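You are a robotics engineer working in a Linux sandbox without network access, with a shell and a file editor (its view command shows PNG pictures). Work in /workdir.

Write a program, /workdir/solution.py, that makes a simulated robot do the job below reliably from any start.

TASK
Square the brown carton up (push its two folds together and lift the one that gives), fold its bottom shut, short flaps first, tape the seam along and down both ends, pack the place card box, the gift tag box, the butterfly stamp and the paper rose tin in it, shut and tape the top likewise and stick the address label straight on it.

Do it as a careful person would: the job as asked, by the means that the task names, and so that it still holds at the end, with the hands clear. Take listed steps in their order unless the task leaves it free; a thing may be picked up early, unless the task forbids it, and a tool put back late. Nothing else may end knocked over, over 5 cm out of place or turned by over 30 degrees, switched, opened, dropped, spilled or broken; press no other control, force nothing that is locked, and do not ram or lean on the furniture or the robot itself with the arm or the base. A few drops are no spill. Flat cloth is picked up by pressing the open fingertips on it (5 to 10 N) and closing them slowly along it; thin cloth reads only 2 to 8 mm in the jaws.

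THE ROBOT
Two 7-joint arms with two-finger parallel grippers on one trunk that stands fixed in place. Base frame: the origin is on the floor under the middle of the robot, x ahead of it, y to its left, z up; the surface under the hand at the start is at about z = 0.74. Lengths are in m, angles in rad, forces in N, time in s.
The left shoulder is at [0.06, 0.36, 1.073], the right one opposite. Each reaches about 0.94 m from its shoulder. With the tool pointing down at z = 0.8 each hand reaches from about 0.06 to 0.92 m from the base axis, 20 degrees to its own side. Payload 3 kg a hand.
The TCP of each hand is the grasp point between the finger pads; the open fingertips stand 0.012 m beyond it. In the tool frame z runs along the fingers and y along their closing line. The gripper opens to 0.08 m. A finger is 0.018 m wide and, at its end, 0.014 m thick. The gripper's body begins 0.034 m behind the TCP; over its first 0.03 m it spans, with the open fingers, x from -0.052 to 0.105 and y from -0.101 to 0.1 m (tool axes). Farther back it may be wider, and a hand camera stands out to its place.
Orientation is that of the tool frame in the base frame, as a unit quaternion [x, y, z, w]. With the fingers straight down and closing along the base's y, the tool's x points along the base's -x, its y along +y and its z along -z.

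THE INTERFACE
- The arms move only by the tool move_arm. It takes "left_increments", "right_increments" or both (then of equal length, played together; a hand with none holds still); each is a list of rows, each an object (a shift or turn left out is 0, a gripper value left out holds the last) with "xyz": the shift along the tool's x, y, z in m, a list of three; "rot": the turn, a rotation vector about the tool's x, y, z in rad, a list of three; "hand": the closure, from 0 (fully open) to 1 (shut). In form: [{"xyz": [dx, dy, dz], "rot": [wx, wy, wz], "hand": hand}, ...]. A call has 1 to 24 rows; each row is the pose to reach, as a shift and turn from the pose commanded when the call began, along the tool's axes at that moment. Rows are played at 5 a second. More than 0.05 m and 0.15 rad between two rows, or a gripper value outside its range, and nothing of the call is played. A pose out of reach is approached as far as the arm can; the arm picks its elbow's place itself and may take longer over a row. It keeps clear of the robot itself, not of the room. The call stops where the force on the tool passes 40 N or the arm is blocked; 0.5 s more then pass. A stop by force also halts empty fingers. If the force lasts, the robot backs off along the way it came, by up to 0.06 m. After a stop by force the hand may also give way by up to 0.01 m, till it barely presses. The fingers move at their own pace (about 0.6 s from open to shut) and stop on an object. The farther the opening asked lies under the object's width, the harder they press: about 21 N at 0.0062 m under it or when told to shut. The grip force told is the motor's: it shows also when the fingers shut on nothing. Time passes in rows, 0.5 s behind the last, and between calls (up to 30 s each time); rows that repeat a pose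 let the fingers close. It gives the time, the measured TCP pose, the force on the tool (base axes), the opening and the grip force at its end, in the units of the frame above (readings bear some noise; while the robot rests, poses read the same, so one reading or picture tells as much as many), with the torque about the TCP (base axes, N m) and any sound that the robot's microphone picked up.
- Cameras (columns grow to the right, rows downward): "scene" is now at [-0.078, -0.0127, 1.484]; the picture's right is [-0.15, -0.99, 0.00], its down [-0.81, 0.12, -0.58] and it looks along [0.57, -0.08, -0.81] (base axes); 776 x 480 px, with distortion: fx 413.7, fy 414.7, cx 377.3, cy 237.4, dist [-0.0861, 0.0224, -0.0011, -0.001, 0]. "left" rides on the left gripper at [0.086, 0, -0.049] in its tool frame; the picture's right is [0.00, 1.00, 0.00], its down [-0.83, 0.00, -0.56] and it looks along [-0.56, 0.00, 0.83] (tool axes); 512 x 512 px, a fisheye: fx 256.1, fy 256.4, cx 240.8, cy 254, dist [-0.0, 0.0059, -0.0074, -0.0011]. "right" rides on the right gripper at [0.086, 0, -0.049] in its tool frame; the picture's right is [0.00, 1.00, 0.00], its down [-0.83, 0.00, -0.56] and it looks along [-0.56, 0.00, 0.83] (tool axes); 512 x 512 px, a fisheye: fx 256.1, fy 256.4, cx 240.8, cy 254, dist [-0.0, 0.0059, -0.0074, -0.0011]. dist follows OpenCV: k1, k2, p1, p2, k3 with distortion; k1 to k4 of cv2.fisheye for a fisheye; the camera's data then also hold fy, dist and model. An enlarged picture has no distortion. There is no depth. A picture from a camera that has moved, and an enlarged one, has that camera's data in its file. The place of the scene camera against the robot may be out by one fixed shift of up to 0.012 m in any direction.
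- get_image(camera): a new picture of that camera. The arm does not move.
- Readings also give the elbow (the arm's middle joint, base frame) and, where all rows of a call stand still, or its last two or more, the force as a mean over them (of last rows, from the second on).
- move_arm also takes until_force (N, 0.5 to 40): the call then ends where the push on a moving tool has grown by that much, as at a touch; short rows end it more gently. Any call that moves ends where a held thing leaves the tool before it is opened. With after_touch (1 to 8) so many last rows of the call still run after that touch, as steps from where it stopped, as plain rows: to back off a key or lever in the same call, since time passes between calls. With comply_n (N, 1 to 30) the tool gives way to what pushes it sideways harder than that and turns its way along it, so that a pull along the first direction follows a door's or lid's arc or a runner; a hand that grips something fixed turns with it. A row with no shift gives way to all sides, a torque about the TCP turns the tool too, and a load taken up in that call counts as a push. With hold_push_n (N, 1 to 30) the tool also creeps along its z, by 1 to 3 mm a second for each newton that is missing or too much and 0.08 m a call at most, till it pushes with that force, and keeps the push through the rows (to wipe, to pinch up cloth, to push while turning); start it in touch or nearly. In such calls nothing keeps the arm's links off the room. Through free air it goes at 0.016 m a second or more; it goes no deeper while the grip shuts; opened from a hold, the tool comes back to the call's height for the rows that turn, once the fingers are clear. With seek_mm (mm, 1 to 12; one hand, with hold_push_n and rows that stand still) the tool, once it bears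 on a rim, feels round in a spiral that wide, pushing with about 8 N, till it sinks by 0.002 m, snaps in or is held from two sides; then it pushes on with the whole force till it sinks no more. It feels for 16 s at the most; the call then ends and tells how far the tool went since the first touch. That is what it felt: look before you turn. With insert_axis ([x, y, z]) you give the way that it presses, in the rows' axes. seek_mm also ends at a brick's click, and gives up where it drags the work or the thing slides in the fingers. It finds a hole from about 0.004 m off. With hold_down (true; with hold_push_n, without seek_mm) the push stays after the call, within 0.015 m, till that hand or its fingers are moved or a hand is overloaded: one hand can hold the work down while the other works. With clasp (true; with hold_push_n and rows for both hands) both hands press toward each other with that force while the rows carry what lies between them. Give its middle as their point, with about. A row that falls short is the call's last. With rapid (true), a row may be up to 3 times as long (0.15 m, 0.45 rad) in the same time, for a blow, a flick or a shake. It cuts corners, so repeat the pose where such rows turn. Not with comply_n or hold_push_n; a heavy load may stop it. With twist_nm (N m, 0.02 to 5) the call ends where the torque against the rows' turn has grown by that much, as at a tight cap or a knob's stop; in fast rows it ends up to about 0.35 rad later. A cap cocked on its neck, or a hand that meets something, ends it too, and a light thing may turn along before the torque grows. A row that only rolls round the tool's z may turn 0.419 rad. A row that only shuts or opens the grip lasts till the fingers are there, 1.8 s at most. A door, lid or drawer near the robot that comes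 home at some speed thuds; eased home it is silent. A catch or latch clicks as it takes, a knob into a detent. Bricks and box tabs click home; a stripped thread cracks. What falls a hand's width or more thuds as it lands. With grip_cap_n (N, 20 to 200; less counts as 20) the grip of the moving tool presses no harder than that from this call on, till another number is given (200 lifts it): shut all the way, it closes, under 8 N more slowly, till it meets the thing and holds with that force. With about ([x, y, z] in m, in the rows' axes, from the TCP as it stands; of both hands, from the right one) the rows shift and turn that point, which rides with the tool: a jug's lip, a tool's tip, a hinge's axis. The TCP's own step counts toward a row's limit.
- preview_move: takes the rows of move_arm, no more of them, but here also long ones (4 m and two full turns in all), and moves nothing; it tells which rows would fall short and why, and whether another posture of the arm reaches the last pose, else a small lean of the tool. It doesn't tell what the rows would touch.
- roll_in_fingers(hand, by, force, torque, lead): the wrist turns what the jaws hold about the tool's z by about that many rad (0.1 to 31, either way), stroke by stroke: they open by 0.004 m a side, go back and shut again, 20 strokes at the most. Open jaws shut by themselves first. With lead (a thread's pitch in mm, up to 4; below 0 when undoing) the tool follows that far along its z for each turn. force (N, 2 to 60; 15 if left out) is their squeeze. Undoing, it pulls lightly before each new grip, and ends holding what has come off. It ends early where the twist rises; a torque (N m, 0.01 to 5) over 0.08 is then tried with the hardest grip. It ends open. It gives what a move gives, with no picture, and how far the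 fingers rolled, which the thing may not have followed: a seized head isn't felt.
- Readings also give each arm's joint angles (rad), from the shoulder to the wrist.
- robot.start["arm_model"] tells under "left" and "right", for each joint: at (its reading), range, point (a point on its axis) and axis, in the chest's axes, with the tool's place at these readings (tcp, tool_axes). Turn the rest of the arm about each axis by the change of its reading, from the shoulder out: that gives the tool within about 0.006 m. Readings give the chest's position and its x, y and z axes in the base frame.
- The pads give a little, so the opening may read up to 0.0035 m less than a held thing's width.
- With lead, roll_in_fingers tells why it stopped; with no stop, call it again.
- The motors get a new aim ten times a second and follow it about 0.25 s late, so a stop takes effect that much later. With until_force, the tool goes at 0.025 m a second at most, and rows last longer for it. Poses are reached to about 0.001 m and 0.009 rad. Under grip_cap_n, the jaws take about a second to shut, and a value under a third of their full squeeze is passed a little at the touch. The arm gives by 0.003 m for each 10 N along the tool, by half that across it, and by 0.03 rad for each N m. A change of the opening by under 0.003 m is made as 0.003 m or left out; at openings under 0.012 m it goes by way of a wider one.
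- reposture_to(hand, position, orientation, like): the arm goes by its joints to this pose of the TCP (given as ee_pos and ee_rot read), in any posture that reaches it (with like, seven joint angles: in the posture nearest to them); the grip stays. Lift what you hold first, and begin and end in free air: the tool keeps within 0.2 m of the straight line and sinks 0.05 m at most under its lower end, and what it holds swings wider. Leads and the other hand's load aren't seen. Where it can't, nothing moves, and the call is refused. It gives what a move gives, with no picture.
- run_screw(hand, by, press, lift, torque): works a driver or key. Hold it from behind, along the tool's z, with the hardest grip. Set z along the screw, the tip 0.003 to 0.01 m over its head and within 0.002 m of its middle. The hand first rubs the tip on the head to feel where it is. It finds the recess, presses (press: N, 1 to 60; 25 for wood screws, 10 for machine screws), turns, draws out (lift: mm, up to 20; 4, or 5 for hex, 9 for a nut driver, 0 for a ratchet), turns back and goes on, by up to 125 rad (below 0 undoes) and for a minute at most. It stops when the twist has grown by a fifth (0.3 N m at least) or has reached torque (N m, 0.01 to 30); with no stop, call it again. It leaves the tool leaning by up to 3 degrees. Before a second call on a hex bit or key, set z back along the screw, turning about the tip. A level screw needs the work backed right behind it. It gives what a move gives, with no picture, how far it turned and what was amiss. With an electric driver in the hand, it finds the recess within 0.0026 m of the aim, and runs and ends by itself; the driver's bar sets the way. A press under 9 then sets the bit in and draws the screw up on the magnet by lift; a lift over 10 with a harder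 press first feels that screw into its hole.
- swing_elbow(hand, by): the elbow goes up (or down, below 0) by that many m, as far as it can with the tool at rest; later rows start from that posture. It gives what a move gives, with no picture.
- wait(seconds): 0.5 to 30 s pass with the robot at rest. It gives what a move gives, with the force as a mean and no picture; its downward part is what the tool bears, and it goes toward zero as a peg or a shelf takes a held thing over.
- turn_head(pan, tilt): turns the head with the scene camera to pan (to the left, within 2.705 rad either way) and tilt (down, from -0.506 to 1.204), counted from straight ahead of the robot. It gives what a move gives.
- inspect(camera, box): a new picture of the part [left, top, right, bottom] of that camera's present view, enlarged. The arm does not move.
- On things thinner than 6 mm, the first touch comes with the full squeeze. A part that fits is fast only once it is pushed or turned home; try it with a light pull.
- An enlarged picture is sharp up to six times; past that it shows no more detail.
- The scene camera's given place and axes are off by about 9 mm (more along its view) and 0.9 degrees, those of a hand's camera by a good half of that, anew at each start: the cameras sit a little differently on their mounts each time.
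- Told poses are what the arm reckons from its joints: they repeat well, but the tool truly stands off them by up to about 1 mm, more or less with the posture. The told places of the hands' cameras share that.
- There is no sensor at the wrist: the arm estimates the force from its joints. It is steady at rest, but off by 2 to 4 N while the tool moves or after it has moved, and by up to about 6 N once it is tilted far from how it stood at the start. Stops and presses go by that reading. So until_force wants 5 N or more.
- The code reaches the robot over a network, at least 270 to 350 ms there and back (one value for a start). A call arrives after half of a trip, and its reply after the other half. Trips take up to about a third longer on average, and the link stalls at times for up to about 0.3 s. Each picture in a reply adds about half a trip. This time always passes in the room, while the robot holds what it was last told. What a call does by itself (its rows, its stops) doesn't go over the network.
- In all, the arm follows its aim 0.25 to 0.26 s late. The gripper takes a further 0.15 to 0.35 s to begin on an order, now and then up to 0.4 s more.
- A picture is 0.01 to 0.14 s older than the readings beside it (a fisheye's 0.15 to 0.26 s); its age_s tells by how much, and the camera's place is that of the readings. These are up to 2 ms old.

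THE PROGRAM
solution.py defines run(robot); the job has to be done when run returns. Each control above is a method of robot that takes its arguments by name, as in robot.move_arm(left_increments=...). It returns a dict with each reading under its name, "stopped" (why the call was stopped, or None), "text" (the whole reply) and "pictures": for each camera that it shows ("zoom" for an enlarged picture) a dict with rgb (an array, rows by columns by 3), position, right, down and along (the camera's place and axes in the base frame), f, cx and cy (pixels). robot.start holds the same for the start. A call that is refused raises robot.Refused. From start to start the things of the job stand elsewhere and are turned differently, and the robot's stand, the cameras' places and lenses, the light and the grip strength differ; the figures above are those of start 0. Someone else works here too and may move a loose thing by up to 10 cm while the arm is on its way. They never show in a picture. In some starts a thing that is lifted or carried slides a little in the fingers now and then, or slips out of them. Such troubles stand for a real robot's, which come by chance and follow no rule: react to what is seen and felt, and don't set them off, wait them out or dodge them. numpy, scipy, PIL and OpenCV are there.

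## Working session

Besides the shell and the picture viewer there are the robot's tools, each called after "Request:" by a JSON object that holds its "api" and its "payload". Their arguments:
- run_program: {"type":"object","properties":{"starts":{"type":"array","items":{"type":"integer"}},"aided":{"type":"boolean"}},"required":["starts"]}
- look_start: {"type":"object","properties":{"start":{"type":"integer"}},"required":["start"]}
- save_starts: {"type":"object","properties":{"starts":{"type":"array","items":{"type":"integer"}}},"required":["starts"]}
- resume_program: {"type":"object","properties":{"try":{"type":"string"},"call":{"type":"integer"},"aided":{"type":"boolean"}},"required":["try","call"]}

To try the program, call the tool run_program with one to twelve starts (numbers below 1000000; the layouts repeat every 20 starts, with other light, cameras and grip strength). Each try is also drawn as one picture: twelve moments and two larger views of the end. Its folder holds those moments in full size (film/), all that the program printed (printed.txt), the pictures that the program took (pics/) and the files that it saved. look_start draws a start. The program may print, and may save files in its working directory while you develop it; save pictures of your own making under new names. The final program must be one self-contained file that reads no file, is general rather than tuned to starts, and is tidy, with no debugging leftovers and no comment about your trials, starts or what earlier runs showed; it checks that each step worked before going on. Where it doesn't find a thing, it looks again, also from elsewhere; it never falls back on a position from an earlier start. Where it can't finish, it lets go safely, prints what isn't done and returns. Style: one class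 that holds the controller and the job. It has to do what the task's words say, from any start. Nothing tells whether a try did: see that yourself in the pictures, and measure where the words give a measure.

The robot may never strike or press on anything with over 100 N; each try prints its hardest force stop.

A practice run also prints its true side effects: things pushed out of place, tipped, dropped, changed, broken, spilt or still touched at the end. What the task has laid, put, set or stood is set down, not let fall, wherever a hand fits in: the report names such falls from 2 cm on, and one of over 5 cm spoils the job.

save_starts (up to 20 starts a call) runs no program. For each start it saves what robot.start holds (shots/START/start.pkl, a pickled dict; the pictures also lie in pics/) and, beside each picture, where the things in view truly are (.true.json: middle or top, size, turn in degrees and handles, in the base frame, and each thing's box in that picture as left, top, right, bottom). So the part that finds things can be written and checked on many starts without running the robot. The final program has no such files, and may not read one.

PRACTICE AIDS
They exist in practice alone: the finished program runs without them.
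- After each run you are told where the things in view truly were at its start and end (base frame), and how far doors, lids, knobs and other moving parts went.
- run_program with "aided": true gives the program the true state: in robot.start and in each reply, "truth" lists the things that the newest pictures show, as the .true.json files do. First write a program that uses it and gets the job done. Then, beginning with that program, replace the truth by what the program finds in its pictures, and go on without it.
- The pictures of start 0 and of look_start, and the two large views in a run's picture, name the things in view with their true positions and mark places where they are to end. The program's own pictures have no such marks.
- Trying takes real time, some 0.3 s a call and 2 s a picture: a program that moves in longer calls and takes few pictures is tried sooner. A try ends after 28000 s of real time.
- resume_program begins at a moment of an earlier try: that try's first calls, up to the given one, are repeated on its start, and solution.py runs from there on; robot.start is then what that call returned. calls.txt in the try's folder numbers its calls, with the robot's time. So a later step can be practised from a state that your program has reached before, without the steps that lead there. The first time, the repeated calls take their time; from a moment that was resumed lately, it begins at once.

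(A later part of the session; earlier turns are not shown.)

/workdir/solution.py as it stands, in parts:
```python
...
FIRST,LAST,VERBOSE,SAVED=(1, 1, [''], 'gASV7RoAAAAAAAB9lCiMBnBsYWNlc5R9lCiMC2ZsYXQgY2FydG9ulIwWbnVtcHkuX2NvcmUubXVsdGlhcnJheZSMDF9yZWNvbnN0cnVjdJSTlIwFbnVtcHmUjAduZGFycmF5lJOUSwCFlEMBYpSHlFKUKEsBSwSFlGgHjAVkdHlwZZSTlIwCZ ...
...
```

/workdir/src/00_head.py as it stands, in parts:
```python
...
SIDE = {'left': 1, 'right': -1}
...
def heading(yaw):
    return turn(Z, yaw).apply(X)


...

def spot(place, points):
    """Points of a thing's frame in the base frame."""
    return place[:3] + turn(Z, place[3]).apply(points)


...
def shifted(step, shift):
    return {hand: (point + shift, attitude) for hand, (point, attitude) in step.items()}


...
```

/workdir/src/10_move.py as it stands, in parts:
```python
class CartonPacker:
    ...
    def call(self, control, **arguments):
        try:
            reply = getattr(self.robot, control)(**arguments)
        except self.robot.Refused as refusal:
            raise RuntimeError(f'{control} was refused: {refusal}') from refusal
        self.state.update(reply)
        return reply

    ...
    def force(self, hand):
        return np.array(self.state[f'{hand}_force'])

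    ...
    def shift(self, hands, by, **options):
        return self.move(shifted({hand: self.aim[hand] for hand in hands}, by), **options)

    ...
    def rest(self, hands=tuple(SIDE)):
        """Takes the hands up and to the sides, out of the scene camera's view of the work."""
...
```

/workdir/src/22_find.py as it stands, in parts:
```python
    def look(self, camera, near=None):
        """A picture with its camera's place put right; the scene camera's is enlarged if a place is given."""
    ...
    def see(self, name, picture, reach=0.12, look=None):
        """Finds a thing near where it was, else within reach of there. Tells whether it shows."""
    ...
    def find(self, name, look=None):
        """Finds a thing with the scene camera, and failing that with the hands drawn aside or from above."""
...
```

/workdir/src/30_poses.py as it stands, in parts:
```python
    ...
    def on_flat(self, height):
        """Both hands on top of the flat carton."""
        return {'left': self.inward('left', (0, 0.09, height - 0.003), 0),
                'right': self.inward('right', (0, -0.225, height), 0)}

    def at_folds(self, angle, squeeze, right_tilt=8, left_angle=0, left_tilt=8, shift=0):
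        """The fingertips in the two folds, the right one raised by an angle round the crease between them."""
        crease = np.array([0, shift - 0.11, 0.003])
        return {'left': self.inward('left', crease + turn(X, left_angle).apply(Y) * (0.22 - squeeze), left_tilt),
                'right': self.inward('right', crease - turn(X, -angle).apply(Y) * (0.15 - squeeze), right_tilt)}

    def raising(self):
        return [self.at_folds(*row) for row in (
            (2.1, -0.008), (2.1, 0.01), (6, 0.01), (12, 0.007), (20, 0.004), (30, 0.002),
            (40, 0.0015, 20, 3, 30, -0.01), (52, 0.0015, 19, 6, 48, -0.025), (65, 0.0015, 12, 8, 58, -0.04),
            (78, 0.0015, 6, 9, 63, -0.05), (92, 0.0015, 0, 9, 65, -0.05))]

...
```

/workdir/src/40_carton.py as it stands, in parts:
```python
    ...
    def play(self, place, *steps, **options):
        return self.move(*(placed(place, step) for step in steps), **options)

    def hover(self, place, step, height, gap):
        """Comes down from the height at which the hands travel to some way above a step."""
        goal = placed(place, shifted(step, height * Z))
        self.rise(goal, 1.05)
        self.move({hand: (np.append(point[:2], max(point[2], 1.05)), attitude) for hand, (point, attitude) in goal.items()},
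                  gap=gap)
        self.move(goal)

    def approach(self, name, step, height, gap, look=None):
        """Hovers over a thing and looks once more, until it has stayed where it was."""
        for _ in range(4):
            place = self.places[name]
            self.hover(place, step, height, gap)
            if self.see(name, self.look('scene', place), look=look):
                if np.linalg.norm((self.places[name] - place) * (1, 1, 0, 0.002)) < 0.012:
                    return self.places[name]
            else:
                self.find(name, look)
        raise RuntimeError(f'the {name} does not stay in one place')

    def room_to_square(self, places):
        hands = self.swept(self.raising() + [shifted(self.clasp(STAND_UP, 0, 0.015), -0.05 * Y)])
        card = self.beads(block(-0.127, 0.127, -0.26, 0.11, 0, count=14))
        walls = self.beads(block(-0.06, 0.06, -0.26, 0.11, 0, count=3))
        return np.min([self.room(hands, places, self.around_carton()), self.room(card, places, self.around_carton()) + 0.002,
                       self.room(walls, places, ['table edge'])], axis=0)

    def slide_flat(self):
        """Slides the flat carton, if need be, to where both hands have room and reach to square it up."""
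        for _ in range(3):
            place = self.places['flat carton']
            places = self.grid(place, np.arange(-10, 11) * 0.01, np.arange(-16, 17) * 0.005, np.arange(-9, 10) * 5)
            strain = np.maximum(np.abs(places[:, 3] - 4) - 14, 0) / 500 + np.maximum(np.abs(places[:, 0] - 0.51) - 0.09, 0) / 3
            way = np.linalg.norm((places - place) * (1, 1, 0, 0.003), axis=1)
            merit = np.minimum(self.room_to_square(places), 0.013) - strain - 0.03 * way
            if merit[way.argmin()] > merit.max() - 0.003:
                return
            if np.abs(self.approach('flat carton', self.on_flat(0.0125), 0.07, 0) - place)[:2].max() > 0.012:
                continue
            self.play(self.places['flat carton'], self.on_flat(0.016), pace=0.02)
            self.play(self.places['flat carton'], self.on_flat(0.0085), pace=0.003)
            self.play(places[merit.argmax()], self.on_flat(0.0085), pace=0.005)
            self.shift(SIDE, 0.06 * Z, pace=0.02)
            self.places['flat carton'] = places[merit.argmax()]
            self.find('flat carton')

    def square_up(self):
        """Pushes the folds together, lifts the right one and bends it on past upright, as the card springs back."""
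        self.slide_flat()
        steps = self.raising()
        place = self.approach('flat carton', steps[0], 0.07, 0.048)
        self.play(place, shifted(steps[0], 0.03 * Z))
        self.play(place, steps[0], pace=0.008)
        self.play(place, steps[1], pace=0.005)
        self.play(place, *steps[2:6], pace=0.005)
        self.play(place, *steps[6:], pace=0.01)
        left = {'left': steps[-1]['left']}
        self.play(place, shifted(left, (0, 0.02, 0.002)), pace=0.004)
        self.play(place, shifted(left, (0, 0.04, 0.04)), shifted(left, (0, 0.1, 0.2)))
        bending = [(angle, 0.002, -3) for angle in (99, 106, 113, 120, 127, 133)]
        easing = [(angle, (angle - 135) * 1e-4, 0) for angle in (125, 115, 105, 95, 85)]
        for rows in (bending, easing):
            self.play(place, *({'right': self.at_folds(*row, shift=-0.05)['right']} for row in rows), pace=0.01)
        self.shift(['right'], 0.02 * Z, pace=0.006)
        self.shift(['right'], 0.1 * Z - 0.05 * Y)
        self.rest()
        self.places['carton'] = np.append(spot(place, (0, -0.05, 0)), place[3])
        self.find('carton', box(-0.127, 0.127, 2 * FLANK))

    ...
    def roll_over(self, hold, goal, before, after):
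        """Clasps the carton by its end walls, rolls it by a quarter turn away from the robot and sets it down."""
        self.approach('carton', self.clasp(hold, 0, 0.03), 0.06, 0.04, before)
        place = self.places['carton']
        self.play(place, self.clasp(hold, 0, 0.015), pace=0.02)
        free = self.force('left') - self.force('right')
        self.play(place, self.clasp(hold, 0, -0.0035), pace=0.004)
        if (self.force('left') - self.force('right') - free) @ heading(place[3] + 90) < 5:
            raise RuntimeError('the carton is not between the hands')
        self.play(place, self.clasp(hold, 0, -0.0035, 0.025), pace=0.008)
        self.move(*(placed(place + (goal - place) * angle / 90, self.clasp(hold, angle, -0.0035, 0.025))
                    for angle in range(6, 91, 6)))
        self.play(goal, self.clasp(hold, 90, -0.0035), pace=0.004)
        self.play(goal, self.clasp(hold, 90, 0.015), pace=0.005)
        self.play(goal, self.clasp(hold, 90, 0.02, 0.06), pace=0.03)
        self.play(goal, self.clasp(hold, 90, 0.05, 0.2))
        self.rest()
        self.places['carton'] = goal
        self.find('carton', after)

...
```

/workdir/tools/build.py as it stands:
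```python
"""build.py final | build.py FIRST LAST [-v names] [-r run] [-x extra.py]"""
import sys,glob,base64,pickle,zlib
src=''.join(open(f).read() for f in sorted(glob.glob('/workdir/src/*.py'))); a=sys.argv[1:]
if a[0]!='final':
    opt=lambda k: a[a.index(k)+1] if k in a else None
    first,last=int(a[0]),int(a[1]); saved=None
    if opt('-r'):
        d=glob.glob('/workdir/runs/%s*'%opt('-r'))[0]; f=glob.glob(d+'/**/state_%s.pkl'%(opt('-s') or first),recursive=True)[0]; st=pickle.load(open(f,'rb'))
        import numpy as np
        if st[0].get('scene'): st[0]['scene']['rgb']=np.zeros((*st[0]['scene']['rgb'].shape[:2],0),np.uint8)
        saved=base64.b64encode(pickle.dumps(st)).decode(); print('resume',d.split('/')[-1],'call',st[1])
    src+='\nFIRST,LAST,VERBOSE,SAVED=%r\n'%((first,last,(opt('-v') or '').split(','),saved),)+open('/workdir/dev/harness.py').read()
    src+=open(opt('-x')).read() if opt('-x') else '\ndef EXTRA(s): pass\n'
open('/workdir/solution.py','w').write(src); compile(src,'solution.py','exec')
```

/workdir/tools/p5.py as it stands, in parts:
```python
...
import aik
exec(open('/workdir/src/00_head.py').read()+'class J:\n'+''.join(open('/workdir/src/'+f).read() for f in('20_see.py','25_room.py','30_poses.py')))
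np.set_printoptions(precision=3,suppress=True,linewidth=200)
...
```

```bash
cd /workdir
python3 - <<'E'
s=open('src/30_poses.py').read()
s=s.replace("height - 0.003), 0)","height - 0.0045), 0)")
s=s.replace("""        crease = np.array([0, shift - 0.11, 0.003])
""","""        crease = np.array([0, shift - 0.11, 0.0037])
""")
s=s.replace("(2.1, -0.008), (2.1, 0.01), (6, 0.01),","(1.1, -0.009), (1.1, 0.009), (6, 0.009),")
open('src/30_poses.py','w').write(s)
s=open('src/40_carton.py').read()
a=s.index("    def approach("); b=s.index("    def room_to_square")
s=s[:a]+'''    def approach(self, name, step, height, gap, look=None):
        """Hovers over a thing and looks whether it is still there; if not, finds it anew and comes again."""
        for _ in range(4):
            place = self.places[name]
            self.hover(place, step, height, gap)
            if self.see(name, self.look('scene', place), look=look) and apart(self.places[name], place) < 0.014:
                self.places[name] = place
                return place
            self.rest()
            self.find(name, look)
        raise RuntimeError(f'the {name} does not stay in one place')

'''+s[b:]
s=s.replace("""            if np.abs(self.approach('flat carton', self.on_flat(0.0125), 0.07, 0) - place)[:2].max() > 0.012:
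                continue
            self.play(self.places['flat carton'], self.on_flat(0.016), pace=0.02)
            self.play(self.places['flat carton'], self.on_flat(0.0085), pace=0.003)
            self.play(places[merit.argmax()], self.on_flat(0.0085), pace=0.005)
            self.shift(SIDE, 0.06 * Z, pace=0.02)
            self.places['flat carton'] = places[merit.argmax()]
            self.find('flat carton')
""","""            if apart(self.approach('flat carton', self.on_flat(0.0125), 0.07, 0), place) == 0:
                self.play(place, self.on_flat(0.017), pace=0.02)
                self.play(place, self.on_flat(0.0085), pace=0.003)
                self.play(places[merit.argmax()], self.on_flat(0.0085), pace=0.005)
                self.shift(SIDE, 0.02 * Z, pace=0.01)
                self.rest()
                self.places['flat carton'] = places[merit.argmax()]
                self.find('flat carton')
""")
a=s.index("    def square_up("); b=s.index("        left = {'left': steps[-1]")
s=s[:a]+'''    def squeeze(self, place):
        """How hard the two hands press toward each other."""
        return (self.force('left') - self.force('right')) @ heading(place[3] + 90) / 2

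    def open_folds(self):
        """Pushes the folds together and lifts the right one. It gives only if the push is level with its crease."""
        for offset in (0, -0.001, 0.001, -0.002, 0):
            self.slide_flat()
            steps = [{**step, **shifted({'right': step['right']}, offset * Z)} for step in self.raising()[:6]]
            place = self.places['flat carton']
            if apart(self.approach('flat carton', steps[0], 0.07, 0.048), place) > 0:
                continue
            self.play(place, shifted(steps[0], 0.015 * Z), pace=0.03)
            self.play(place, steps[0], pace=0.004)
            free = self.squeeze(place)
            self.play(place, steps[1], pace=0.005)
            self.play(place, *steps[2:], pace=0.005)
            if 2.5 < self.squeeze(place) - free < 13:
                return place
            if self.squeeze(place) - free > 13:
                self.play(place, *steps[4::-1], pace=0.005)
            self.rest()
            self.find('flat carton')
        raise RuntimeError('neither fold gives')

    def square_up(self):
        """Opens the flat carton and bends its walls on past upright, as the card springs back."""
        place, steps = self.open_folds(), self.raising()
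        self.play(place, *steps[6:], pace=0.01)
'''+s[b:]
s=s.replace("""        free = self.force('left') - self.force('right')
""","""        free = self.squeeze(place)
""").replace("""if (self.force('left') - self.force('right') - free) @ heading(place[3] + 90) < 5:""","if self.squeeze(place) - free < 2.5:")
s=s.replace("np.linalg.norm((places - place) * (1, 1, 0, 0.003), axis=1)","apart(places, place)")
open('src/40_carton.py','w').write(s)
s=open('src/00_head.py').read()
s=s.replace("""def spot(""","""def apart(place, other):
    \"\"\"The distance between places, with a degree of yaw counted as 2 mm.\"\"\"
    return np.linalg.norm((place - other) * (1, 1, 0, 0.002), axis=-1)


def spot(""")
open('src/00_head.py','w').write(s)
E
python3 tools/build.py 1 4 -r 054 -v S,F,square_up,open_folds,roll_over,slide_flat,fold_flaps
```

```text
resume 054_start7 call 19
```

Request:
{"api": "resume_program", "payload": {"try": "054_start7", "call": 19, "aided": true}}

```text
start 7: the program ran to its end; ended at 188 s after 72 calls; force stops 0; side effects: none; picture: runs/058_start7/film.png
truly, at the start (base frame, m): brown carton middle [0.51, 0.07, 0.742], turned -90.0 degrees; place card box middle [0.523, 0.368, 0.762], turned 101.0 degrees; brown carton inside top [0.465, 0.07, 0.818], turned -90.0 degrees; gift tag box middle [0.502, 0.46, 0.76], turned 101.0 degrees; butterfly stamp middle [0.653, 0.393, 0.759], turned 106.0 degrees; paper rose tin middle [0.635, 0.486, 0.762], turned 101.0 degrees; address label middle [0.544, -0.435, 0.815], turned -90.0 degrees; carton leaflet middle [0.83, -0.02, 0.873], turned -90.0 degrees; brown carton back top flap middle [0.599, -0.08, 0.751], turned to 0.0 degrees (shut 90.0, open 0.0); brown carton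 back wall middle [0.51, -0.08, 0.751], turned to 178.0 degrees (shut 90.0, open 0.0); red parcel tape gun middle [0.53, -0.29, 0.769], turned 0.0 degrees; order board middle [0.575, 0.426, 0.743], turned 101.0 degrees; brown carton front top flap middle [0.599, 0.07, 0.742], turned to 0.0 degrees (shut 90.0, open 0.0); brown carton back bottom flap middle [0.421, -0.08, 0.751], turned to 0.0 degrees (shut 90.0, open 0.0); brown carton left top flap middle [0.595, 0.105, 0.748], turned to 0.0 degrees (shut 90.0, open 0.0); brown carton left bottom flap middle [0.425, 0.105, 0.748], turned to 0.0 degrees (shut 90.0, open 0.0)
truly, at the end (base frame, m): brown carton middle [0.426, 0.058, 0.866], turned -102.0 degrees; place card box middle [0.523, 0.368, 0.762], turned 101.0 degrees; brown carton inside top [0.501, 0.043, 0.911], turned -102.0 degrees; gift tag box middle [0.502, 0.46, 0.76], turned 101.0 degrees; butterfly stamp middle [0.653, 0.393, 0.759], turned 106.0 degrees; paper rose tin middle [0.635, 0.486, 0.762], turned 101.0 degrees; address label middle [0.544, -0.435, 0.815], turned -90.0 degrees; label feeder middle [0.57, -0.435, 0.777], turned -90.0 degrees; red parcel tape gun middle [0.53, -0.29, 0.769], turned 0.0 degrees; brown carton left wall middle [0.524, 0.151, 0.866], turned to 88.7 degrees (shut 90.0, open 0.0); order board middle [0.575, 0.426, 0.743], turned 101.0 degrees; brown carton left bottom flap middle [0.515, 0.114, 0.915], turned to 87.0 degrees (shut 90.0, open 0.0); brown carton left top flap middle [0.524, 0.151, 0.782], turned to 0.0 degrees (shut 90.0, open 0.0); brown carton back bottom flap middle [0.554, 0.029, 0.948], turned to 35.6 degrees (shut 90.0, open 0.0); brown carton front bottom flap middle [0.448, 0.054, 0.948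], turned to 35.5 degrees (shut 90.0, open 0.0); brown carton right wall middle [0.479, -0.068, 0.866], turned to 88.7 degrees (shut 90.0, open 0.0)
truly, parts that move: brown carton back top flap turns from 90 (shut) to 0 (open) degrees: 0 at the start, 0 to 0.6 on the way, 0.6 at the end; brown carton back wall turns from 90 (shut) to 0 (open) degrees: 178 at the start, 45.5 to 178 on the way, 91.3 at the end; brown carton front top flap turns from 90 (shut) to 0 (open) degrees: 0 at the start, 0 to 0.8 on the way, 0.8 at the end; brown carton back bottom flap turns from 90 (shut) to 0 (open) degrees: 0 at the start, 0 to 73.6 on the way, 35.6 at the end; brown carton left top flap turns from 90 (shut) to 0 (open) degrees: 0 at the start, 0 to 0 on the way, 0 at the end; brown carton left bottom flap turns from 90 (shut) to 0 (open) degrees: 0 at the start, 0 to 153.9 on the way, 87 at the end; brown carton right top flap turns from 90 (shut) to 0 (open) degrees: -0 at the start, -0 to -0 on the way, -0 at the end; brown carton right wall turns from 90 (shut) to 0 (open) degrees: 2 at the start, 2 to 134.5 on the way, 88.7 at the end
 fbf0 ftf0 lbf0 ltf0 lw89 rbf0 rtf0 rw89
  #71 roll_over:716 l[ 0.5 -1.4  0.7] 0.041 r[-0.1  1.4  0.3] 0.040 bbf0 btf0 bw90 fbf0 ftf0 lbf0 ltf0 lw89 rbf0 rtf0 rw89
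  #72 see carton True score 0.38/0.39 moved [-7.5 -4.7  3.4] err carton -4.5 -6.2 3.4
== 3 stand it bottom up: call 72 t 146 [  0.503   0.045   0.74  -11.61 ] bbf0 btf0 bw90 fbf0 ftf0 lbf0 ltf0 lw89 rbf0 rtf0 rw89 carton -4.5 -6.2 3.4
  #76 see carton True score 0.38/0.38 moved [-0.6 -0.3 -0.1] err carton -5.1 -6.5 3.3
  #77 fold_flaps:748 l[ 0.7 -1.8  0.9] 0.080 r[-2.3  2.   0.6] 0.080 bbf0 btf0 bw90 fbf0 ftf0 lbf0 ltf0 lw89 rbf0 rtf0 rw89
  #78 fold_flaps:750 l[-0.3 -3.7 -1.5] 0.080 r[1.1 5.5 2. ] 0.080 bbf0 btf0 bw92 fbf0 ftf0 lbf153 ltf0 lw87 rbf151 rtf0 rw87
  #79 fold_flaps:750 l[ 2.5 -0.5 -1.2] 0.080 r[-0.8  0.9  0.1] 0.080 bbf0 btf0 bw92 fbf0 ftf0 lbf86 ltf0 lw87 rbf87 rtf0 rw87
  #80 fold_flaps:752 l[ 1.4 -1.6 -2.5] 0.080 r[0.7 1.9 1.1] 0.080 bbf0 btf0 bw92 fbf0 ftf0 lbf86 ltf0 lw87 rbf87 rtf0 rw87
  #81 fold_flaps:754 l[ 1.3 -2.2 -1.8] 0.080 r[0.3 1.4 1. ] 0.080 bbf0 btf0 bw92 fbf0 ftf0 lbf86 ltf0 lw87 rbf87 rtf0 rw87
  #82 fold_flaps:754 l[-0.9 -0.7  0.8] 0.032 r[ 1.3 -0.3 -0.7] 0.033 bbf0 btf0 bw92 fbf0 ftf0 lbf86 ltf0 lw87 rbf87 rtf0 rw87
  #83 fold_flaps:754 l[ 0.7 -0.5  0.6] 0.032 r[ 1.3 -0.3 -0.7] 0.033 bbf0 btf0 bw92 fbf0 ftf0 lbf86 ltf0 lw87 rbf87 rtf0 rw87
  #84 fold_flaps:755 l[ 1.7 -1.5 -0.4] 0.032 r[ 1.3  1.1 -1.1] 0.033 bbf0 btf0 bw92 fbf0 ftf0 lbf86 ltf0 lw87 rbf87 rtf0 rw87
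  #85 fold_flaps:756 l[-3.2 -3.3 11.1] 0.032 r[5.  0.2 9.8] 0.032 bbf73 btf0 bw91 fbf73 ftf0 lbf89 ltf0 lw88 rbf89 rtf0 rw88
  #86 fold_flaps:758 l[ 0.4 -0.5 -0.5] 0.032 r[ 1.2  1.  -0.6] 0.033 bbf35 btf0 bw91 fbf35 ftf0 lbf87 ltf0 lw88 rbf87 rtf0 rw88
  #87 fold_flaps:759 l[ 0.1 -1.5 -0.8] 0.032 r[1.5 1.3 0.1] 0.033 bbf35 btf0 bw91 fbf35 ftf0 lbf87 ltf0 lw88 rbf87 rtf0 rw88
  #88 fold_flaps:760 l[ 0.7 -2.1 -0.9] 0.032 r[1.5 1.4 0.1] 0.033 bbf35 btf0 bw91 fbf35 ftf0 lbf87 ltf0 lw88 rbf87 rtf0 rw88
  #89 fold_flaps:760 l[ 1.3 -1.3 -1.8] 0.032 r[ 0.7  0.5 -0.8] 0.033 bbf35 btf0 bw91 fbf35 ftf0 lbf87 ltf0 lw88 rbf87 rtf0 rw88
  #90 fold_flaps:760 l[-0.4 -1.3  0.1] 0.032 bbf35 btf0 bw91 fbf35 ftf0 lbf87 ltf0 lw88 rbf87 rtf0 rw88
  #91 fold_flaps:760 l[-0.2 -1.4 -0.8] 0.032 r[-0.5  2.2  0.8] 0.033 bbf35 btf0 bw91 fbf35 ftf0 lbf87 ltf0 lw88 rbf87 rtf0 rw88
== 4 fold the bottom shut: call 91 t 188 [  0.503   0.045   0.74  -11.61 ] bbf35 btf0 bw91 fbf35 ftf0 lbf87 ltf0 lw88 rbf87 rtf0 rw88 carton 1.5 3.8 0.4
```

```bash
cd /workdir; ls src dev tools; wc -l src/*.py; cat src/00_head.py src/10_move.py
```

```text
dev:
base.py
e1.py
e10.py
e11.py
e12.py
e13.py
e14.py
e15.py
e16.py
e17.py
e18.py
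e19.py
e2.py
e20.py
e21.py
e22.py
e23.py
e24.py
e25.py
e26.py
e27.py
e28.py
e3.py
e30.py
e31.py
e32.py
e4.py
e5.py
e6.py
e7.py
e8.py
e9.py
gun.py
harness.py
via.py
x1.py

src:
00_head.py
10_move.py
20_see.py
22_find.py
25_room.py
30_poses.py
40_carton.py
50_tape.py
90_run.py

tools:
aik.py
build.py
kin.py
last.sh
lay.py
lay2.py
layouts.pkl
mont.py
out.sh
p1.py
p2.py
p3.py
p4.py
p5.py
p6.py
p7.py
v1.py
v2.py
v3.py
v4.py
v5.py
v6.py
v7.py
vis.py
  168 src/00_head.py
  109 src/10_move.py
   79 src/20_see.py
  118 src/22_find.py
   36 src/25_room.py
   81 src/30_poses.py
  170 src/40_carton.py
    8 src/50_tape.py
   11 src/90_run.py
  780 total
"""Squares up, tapes, packs and labels a carton with two arms.

Lengths are in m and angles in degrees (joint angles in rad). A hand's pose is (position, Rotation) and a step
is {hand: pose}. A thing's place is (x, y, z, yaw), with z the level that it stands on. The carton's own frame
has y along its seam, so that x points away from the robot at a yaw of 0.
"""
import cv2
import numpy as np
from scipy.ndimage import map_coordinates
from scipy.optimize import least_squares
from scipy.spatial.transform import Rotation

X, Y, Z = np.eye(3)
SIDE = {'left': 1, 'right': -1}
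AXES = ('right', 'down', 'along')
TABLE = 0.74
END, FLANK = 0.113, 0.078  # half the carton's length and width
BOTTOM_UP, UPRIGHT = 0.127, 0.053  # how high the middle of its walls is, standing on its flaps or on its bottom
HINGE, LID = 0.0465, 0.053  # how far the short flaps' creases and the shut flaps' faces are from that middle
TIP, TIP_EDGE = np.array([0, 0, 0.0123]), np.array([0.0088, 0, 0.0123])  # in the tool frame


def unit(v):
    return np.asarray(v, float) / np.linalg.norm(v)


def turn(axis, angle):
    return Rotation.from_rotvec(unit(axis) * np.radians(angle))


def heading(yaw):
    return turn(Z, yaw).apply(X)


def wrap(angle, period=360):
    return (angle + period / 2) % period - period / 2


def frame(z, x):
    """The tool frame with its fingers along z and its camera toward x."""
    z = unit(z)
    x = unit(x - z * (x @ z))
    return Rotation.from_matrix(np.c_[x, np.cross(z, x), z])


DOWN = frame(-Z, -X)


def bring(part, point, attitude):
    """The pose that brings a part of the tool to a point."""
    return np.asarray(point, float) - attitude.apply(part), attitude


def apart(place, other):
    """The distance between places, with a degree of yaw counted as 2 mm."""
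    return np.linalg.norm((place - other) * (1, 1, 0, 0.002), axis=-1)


def spot(place, points):
    """Points of a thing's frame in the base frame."""
    return place[:3] + turn(Z, place[3]).apply(points)


def placed(place, step):
    """A step of a thing's frame in the base frame."""
    return {hand: (spot(place, point), turn(Z, place[3]) * attitude) for hand, (point, attitude) in step.items()}


def shifted(step, shift):
    return {hand: (point + shift, attitude) for hand, (point, attitude) in step.items()}


def edge(start, end, z, drop=0.0, count=8):
    """Outline rows (point, outward normal, height of the face below) of an edge with the thing on its left."""
    (x0, y0), (x1, y1) = start, end
    normal = unit([y1 - y0, x0 - x1, 0])
    return np.array([[x0 + (x1 - x0) * t, y0 + (y1 - y0) * t, z, *normal, drop]
                     for t in (np.arange(count) + 1) / (count + 1)])


def block(x0, x1, y0, y1, z, drop=0.0, count=8):
    corners = [(x0, y0), (x1, y0), (x1, y1), (x0, y1)]
    return np.vstack([edge(corners[i - 1], corners[i], z, drop, count) for i in range(4)])


def disc(x, y, radius, z, drop=0.0, count=24):
    normals = [heading(360 * k / count) for k in range(count)]
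    return np.array([[x + radius * n[0], y + radius * n[1], z, *n, drop] for n in normals])


def box(x0, x1, height):
    """The outline of the opened carton: its rim and its four upright edges."""
    uprights = [[x, y, height * k / 7, 0.7 * np.sign(x), 0.7 * np.sign(y), 0, 0]
                for x in (x0, x1) for y in (-END, END) for k in range(1, 7)]
    return 'brown', np.vstack([block(x0, x1, -END, END, height, height), uprights])


def leaning(outline, angle):
    """An outline drawn on a sheet that rises along x at that angle."""
    rise = turn(Y, -angle)
    return np.c_[rise.apply(outline[:, :3]), rise.apply(outline[:, 3:6]), outline[:, 6]]


# What is looked for: its colour and its outline in its own frame.
LOOKS = {
    'flat carton': ('brown', np.vstack([
        edge((0.127, -0.26), (0.127, 0.11), 0.011, 0.011, 14), edge((-0.127, 0.11), (-0.127, -0.26), 0.011, 0.011, 14),
        edge((0.05, 0.111), (-0.05, 0.111), 0.008, 0.008, 10), edge((-0.05, -0.261), (0.05, -0.261), 0.012, 0.008, 10)])),
    'gun': ('red', np.vstack([
        disc(0.1268, 0.026, 0.036, 0.054), edge((-0.055, -0.011), (0.07, -0.011), 0.04, 0.022),
        edge((0.07, 0.011), (-0.055, 0.011), 0.04, 0.022)])),
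    'label': ('light', np.vstack([
        edge((-0.025, -0.038), (0.057, -0.038), 0.075), edge((0.057, -0.038), (0.057, 0.038), 0.075),
        edge((0.057, 0.038), (-0.025, 0.038), 0.075)])),
    'feeder': ('dark', block(-0.039, 0.079, -0.06, 0.06, 0.075, 0.075)),
    'board': ('dark', block(-0.095, 0.095, -0.13, 0.13, 0.006, 0.006)),
    'table edge': ('light', edge((0, 0.4), (0, -0.4), 0, count=40)),
    'leaflet': ('brown', leaning(np.vstack([
        disc(0.049, 0.104, 0.04, 0, count=12), block(0.006, 0.079, -0.146, -0.049, 0, count=3)]
        + [disc(0.138, y, 0.036, 0, count=10) for y in (0.15, 0.05, -0.05)]), 67)),
    'place card box': ('purple', block(-0.05, 0.05, -0.0275, 0.0275, 0.032, 0.032)),
    'gift tag box': ('green', block(-0.0425, 0.0425, -0.025, 0.025, 0.028, 0.028)),
    'butterfly stamp': ('brown', block(-0.025, 0.025, -0.025, 0.025, 0.026, 0.022)),
    'paper rose tin': ('pink', disc(0, 0, 0.026, 0.032, 0.032)),
    'finger pads': ('dark', np.vstack([
        edge((0.0063, 0.041), (0.0063, 0.051), 0.0123, count=5), edge((-0.0055, 0.04), (0.0063, 0.04), 0.0123, count=5),
        edge((0.0063, -0.051), (0.0063, -0.041), 0.0123, count=5), edge((0.0063, -0.04), (-0.0055, -0.04), 0.0123, count=5)])),
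}
# By how much each may be turned from where it is expected, and the least share of its outline that has to show.
SEARCH = {'flat carton': (40, 0.3), 'gun': (35, 0.45), 'label': (15, 0.6), 'feeder': (45, 0.35), 'board': (90, 0.35),
          'table edge': (15, 0.4), 'leaflet': (25, 0.15), 'place card box': (90, 0.35), 'gift tag box': (90, 0.22),
          'butterfly stamp': (45, 0.4), 'paper rose tin': (0, 0.35), 'carton': (30, 0.3)}
# Hue (degrees from red toward yellow) and the saturation from which a pixel counts fully.
HUES = {'brown': (31, 0.35), 'red': (0, 0.45), 'purple': (-94, 0.13), 'green': (90, 0.16), 'pink': (-24, 0.25)}

# What is packed, in order: its length, width and height.
GOODS = {'place card box': (0.1, 0.055, 0.032), 'gift tag box': (0.085, 0.05, 0.028),
         'butterfly stamp': (0.05, 0.05, 0.026), 'paper rose tin': (0.052, 0.052, 0.032)}

# How the carton is clasped for each quarter turn: its extent (x from, x to, z from, z to) about the middle of its
# walls, the point (x, z) on the end walls that is held, and the roll of the hands at the start.
STAND_UP = ((-0.127, 0.127, -0.078, 0.078), (-0.018, 0.045), -45)
LAY_DOWN = ((-0.078, 0.078, -0.127, 0.053), (-0.045, 0.018), -45)
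SET_UPRIGHT = ((-0.127, 0.053, -0.078, 0.078), (-0.052, 0.046), -90)
# The tilt at which the lifted gun comes to rest in the fingers, and the grasp point then, in the gun's frame.
GUN_HELD = (34.2, (0.0604, 0, 0.0378))
ROLLER = np.array([0.2357, -0.0314, 0.029])

# Joint angles to aim for, from the shoulder out.
AT_REST = (-1.58, 0.59, 1.7, 2.04, -0.62, 1.26, 0.37)
AT_GUN = (-1.66, 0.85, 1.66, 2.63, -1.37, 0.85, -2.11)

# The room that things take, as blocks (x from, x to, y from, y to, height) in their own frames.
BULK = {
    'gun': [(-0.063, 0.08, -0.012, 0.012, 0.044), (0.075, 0.179, 0.004, 0.048, 0.058),
            (0.09, 0.164, -0.012, 0.064, 0.058), (0.105, 0.149, -0.026, 0.078, 0.058), (0.16, 0.247, -0.044, 0.0, 0.056)],
    'feeder': [(-0.057, 0.079, -0.06, 0.06, 0.077)],
    'board': [(-0.095, 0.095, -0.13, 0.13, 0.006)],
    'table edge': [(-1, 0, -1, 1, 0)],
    'leaflet': [(0.014 * k, 0.2, -0.21, 0.21, 0.033 * (k + 1)) for k in range(8)],
    **{name: [(-a / 2, a / 2, -b / 2, b / 2, c)] for name, (a, b, c) in GOODS.items()},
}
# The hand and the wrist as balls (x, y, z, radius) in the tool frame.
HAND = np.array([(0, y, 0, 0.012) for y in (-0.025, 0.025)]
                + [(0, y, z, 0.026) for y in (-0.08, -0.04, 0, 0.04, 0.08) for z in (-0.057, -0.084)]
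                + [(-0.036, 0, -0.055, 0.018), (0.09, 0, -0.065, 0.023)]
                + [(0, 0, -z, 0.045) for z in (0.13, 0.17, 0.21, 0.25)])


class CartonPacker:
    def __init__(self, robot):
        self.robot = robot
        self.state = dict(robot.start)
        self.aim = {hand: self.pose(hand) for hand in SIDE}
        self.places = {}
        self.whites = {}
        self.mounts = {camera: (np.zeros(3), Rotation.identity()) for camera in ('scene', *SIDE)}
        self.roller = ROLLER
        self.scene = None

    # ------------------------------------------------------------------ moving

    def call(self, control, **arguments):
        try:
            reply = getattr(self.robot, control)(**arguments)
        except self.robot.Refused as refusal:
            raise RuntimeError(f'{control} was refused: {refusal}') from refusal
        self.state.update(reply)
        return reply

    def pose(self, hand):
        return np.array(self.state[f'{hand}_ee_pos']), Rotation.from_quat(self.state[f'{hand}_ee_rot'])

    def force(self, hand):
        return np.array(self.state[f'{hand}_force'])

    def gap(self, hand):
        return self.state[f'{hand}_finger_gap']

    def arrived(self, hand):
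        """Whether the hand is at its aim, allowing for how far the arm gives under load."""
        (point, attitude), (aim, aimed) = self.pose(hand), self.aim[hand]
        return (np.linalg.norm(point - aim) < 0.006 + np.linalg.norm(self.force(hand)) / 2200
                and (attitude.inv() * aimed).magnitude() < 0.08)

    def move(self, *steps, pace=0.045, gap=None, dwell=0, **options):
        """Goes through the steps in straight lines, pace m a row. Returns False if until_force ended it."""
        hands = [hand for hand in SIDE if any(hand in step for step in steps)]
        last, rows = {hand: self.aim[hand] for hand in hands}, []
        for step in steps:
            goal = {**last, **step}
            ways = {hand: (goal[hand][0] - point, (attitude.inv() * goal[hand][1]).as_rotvec())
                    for hand, (point, attitude) in last.items()}
            count = max(1, *(int(np.ceil(max(np.linalg.norm(shift) / pace, np.linalg.norm(spin) / 0.14)))
                             for shift, spin in ways.values()))
            rows += [{hand: (last[hand][0] + shift * k / count, last[hand][1] * Rotation.from_rotvec(spin * k / count))
                      for hand, (shift, spin) in ways.items()} for k in range(1, count + 1)]
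            last = goal
        rows += [last] * dwell
        closure = {} if gap is None else {'hand': 1 - gap / 0.08}
        for first in range(0, len(rows), 24):
            batch, increments = rows[first:first + 24], {}
            for hand in hands:
                origin, back = self.aim[hand][0], self.aim[hand][1].inv()
                increments[f'{hand}_increments'] = [
                    {'xyz': back.apply(row[hand][0] - origin).tolist(), 'rot': (back * row[hand][1]).as_rotvec().tolist(),
                     **closure} for row in batch]
            stopped = self.call('move_arm', **increments, **options)['stopped']
            self.aim.update(batch[-1])
            short = [hand for hand in hands if not self.arrived(hand)]
            if stopped or short:
                self.aim.update({hand: self.pose(hand) for hand in hands})
                if stopped and 'until_force' in options:
                    return False
                raise RuntimeError(stopped or f'the {short[0]} hand fell short of its pose')
        return True

    def shift(self, hands, by, **options):
        return self.move(shifted({hand: self.aim[hand] for hand in hands}, by), **options)

    def grip(self, hand, gap, **options):
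        self.move({hand: self.aim[hand]}, gap=gap, dwell=3, **options)

    def press(self, hand, direction, force, most):
        """Goes on along a direction until the hand is pushed back with that force, and tells how far it went."""
        free, gone = self.force(hand), 0.0
        while (missing := force - (free - self.force(hand)) @ direction) > 0:
            if gone > most:
                raise RuntimeError(f'the {hand} hand found nothing to press on')
            stride = np.clip(missing / 2200, 0.0008, 0.003)
            self.shift([hand], stride * direction)
            gone += stride
        return gone

    def repose(self, step, like):
        """Takes a step through free air by the joints, into the posture nearest to the given one."""
        for hand, (point, attitude) in step.items():
            stopped = self.call('reposture_to', hand=hand, position=point.tolist(),
                                orientation=attitude.as_quat().tolist(), like=list(like))['stopped']
            self.aim[hand] = self.pose(hand)
            if stopped:
                raise RuntimeError(stopped)

    def rise(self, hands, height):
        self.move({hand: (np.append(self.aim[hand][0][:2], max(self.aim[hand][0][2], height)), self.aim[hand][1])
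                   for hand in hands})

    def rest(self, hands=tuple(SIDE)):
        """Takes the hands up and to the sides, out of the scene camera's view of the work."""
        self.rise(hands, 1.08)
        homes = {hand: (np.array([0.6, 0.4 * SIDE[hand], 1.08]), DOWN) for hand in hands}
        self.move({hand: (homes[hand][0], self.aim[hand][1]) for hand in hands})
        for hand in hands:
            if np.abs(np.array(self.state[f'{hand}_joint angles']) - AT_REST).max() > 0.6:
                self.repose({hand: homes[hand]}, AT_REST)
        self.move(homes)
```

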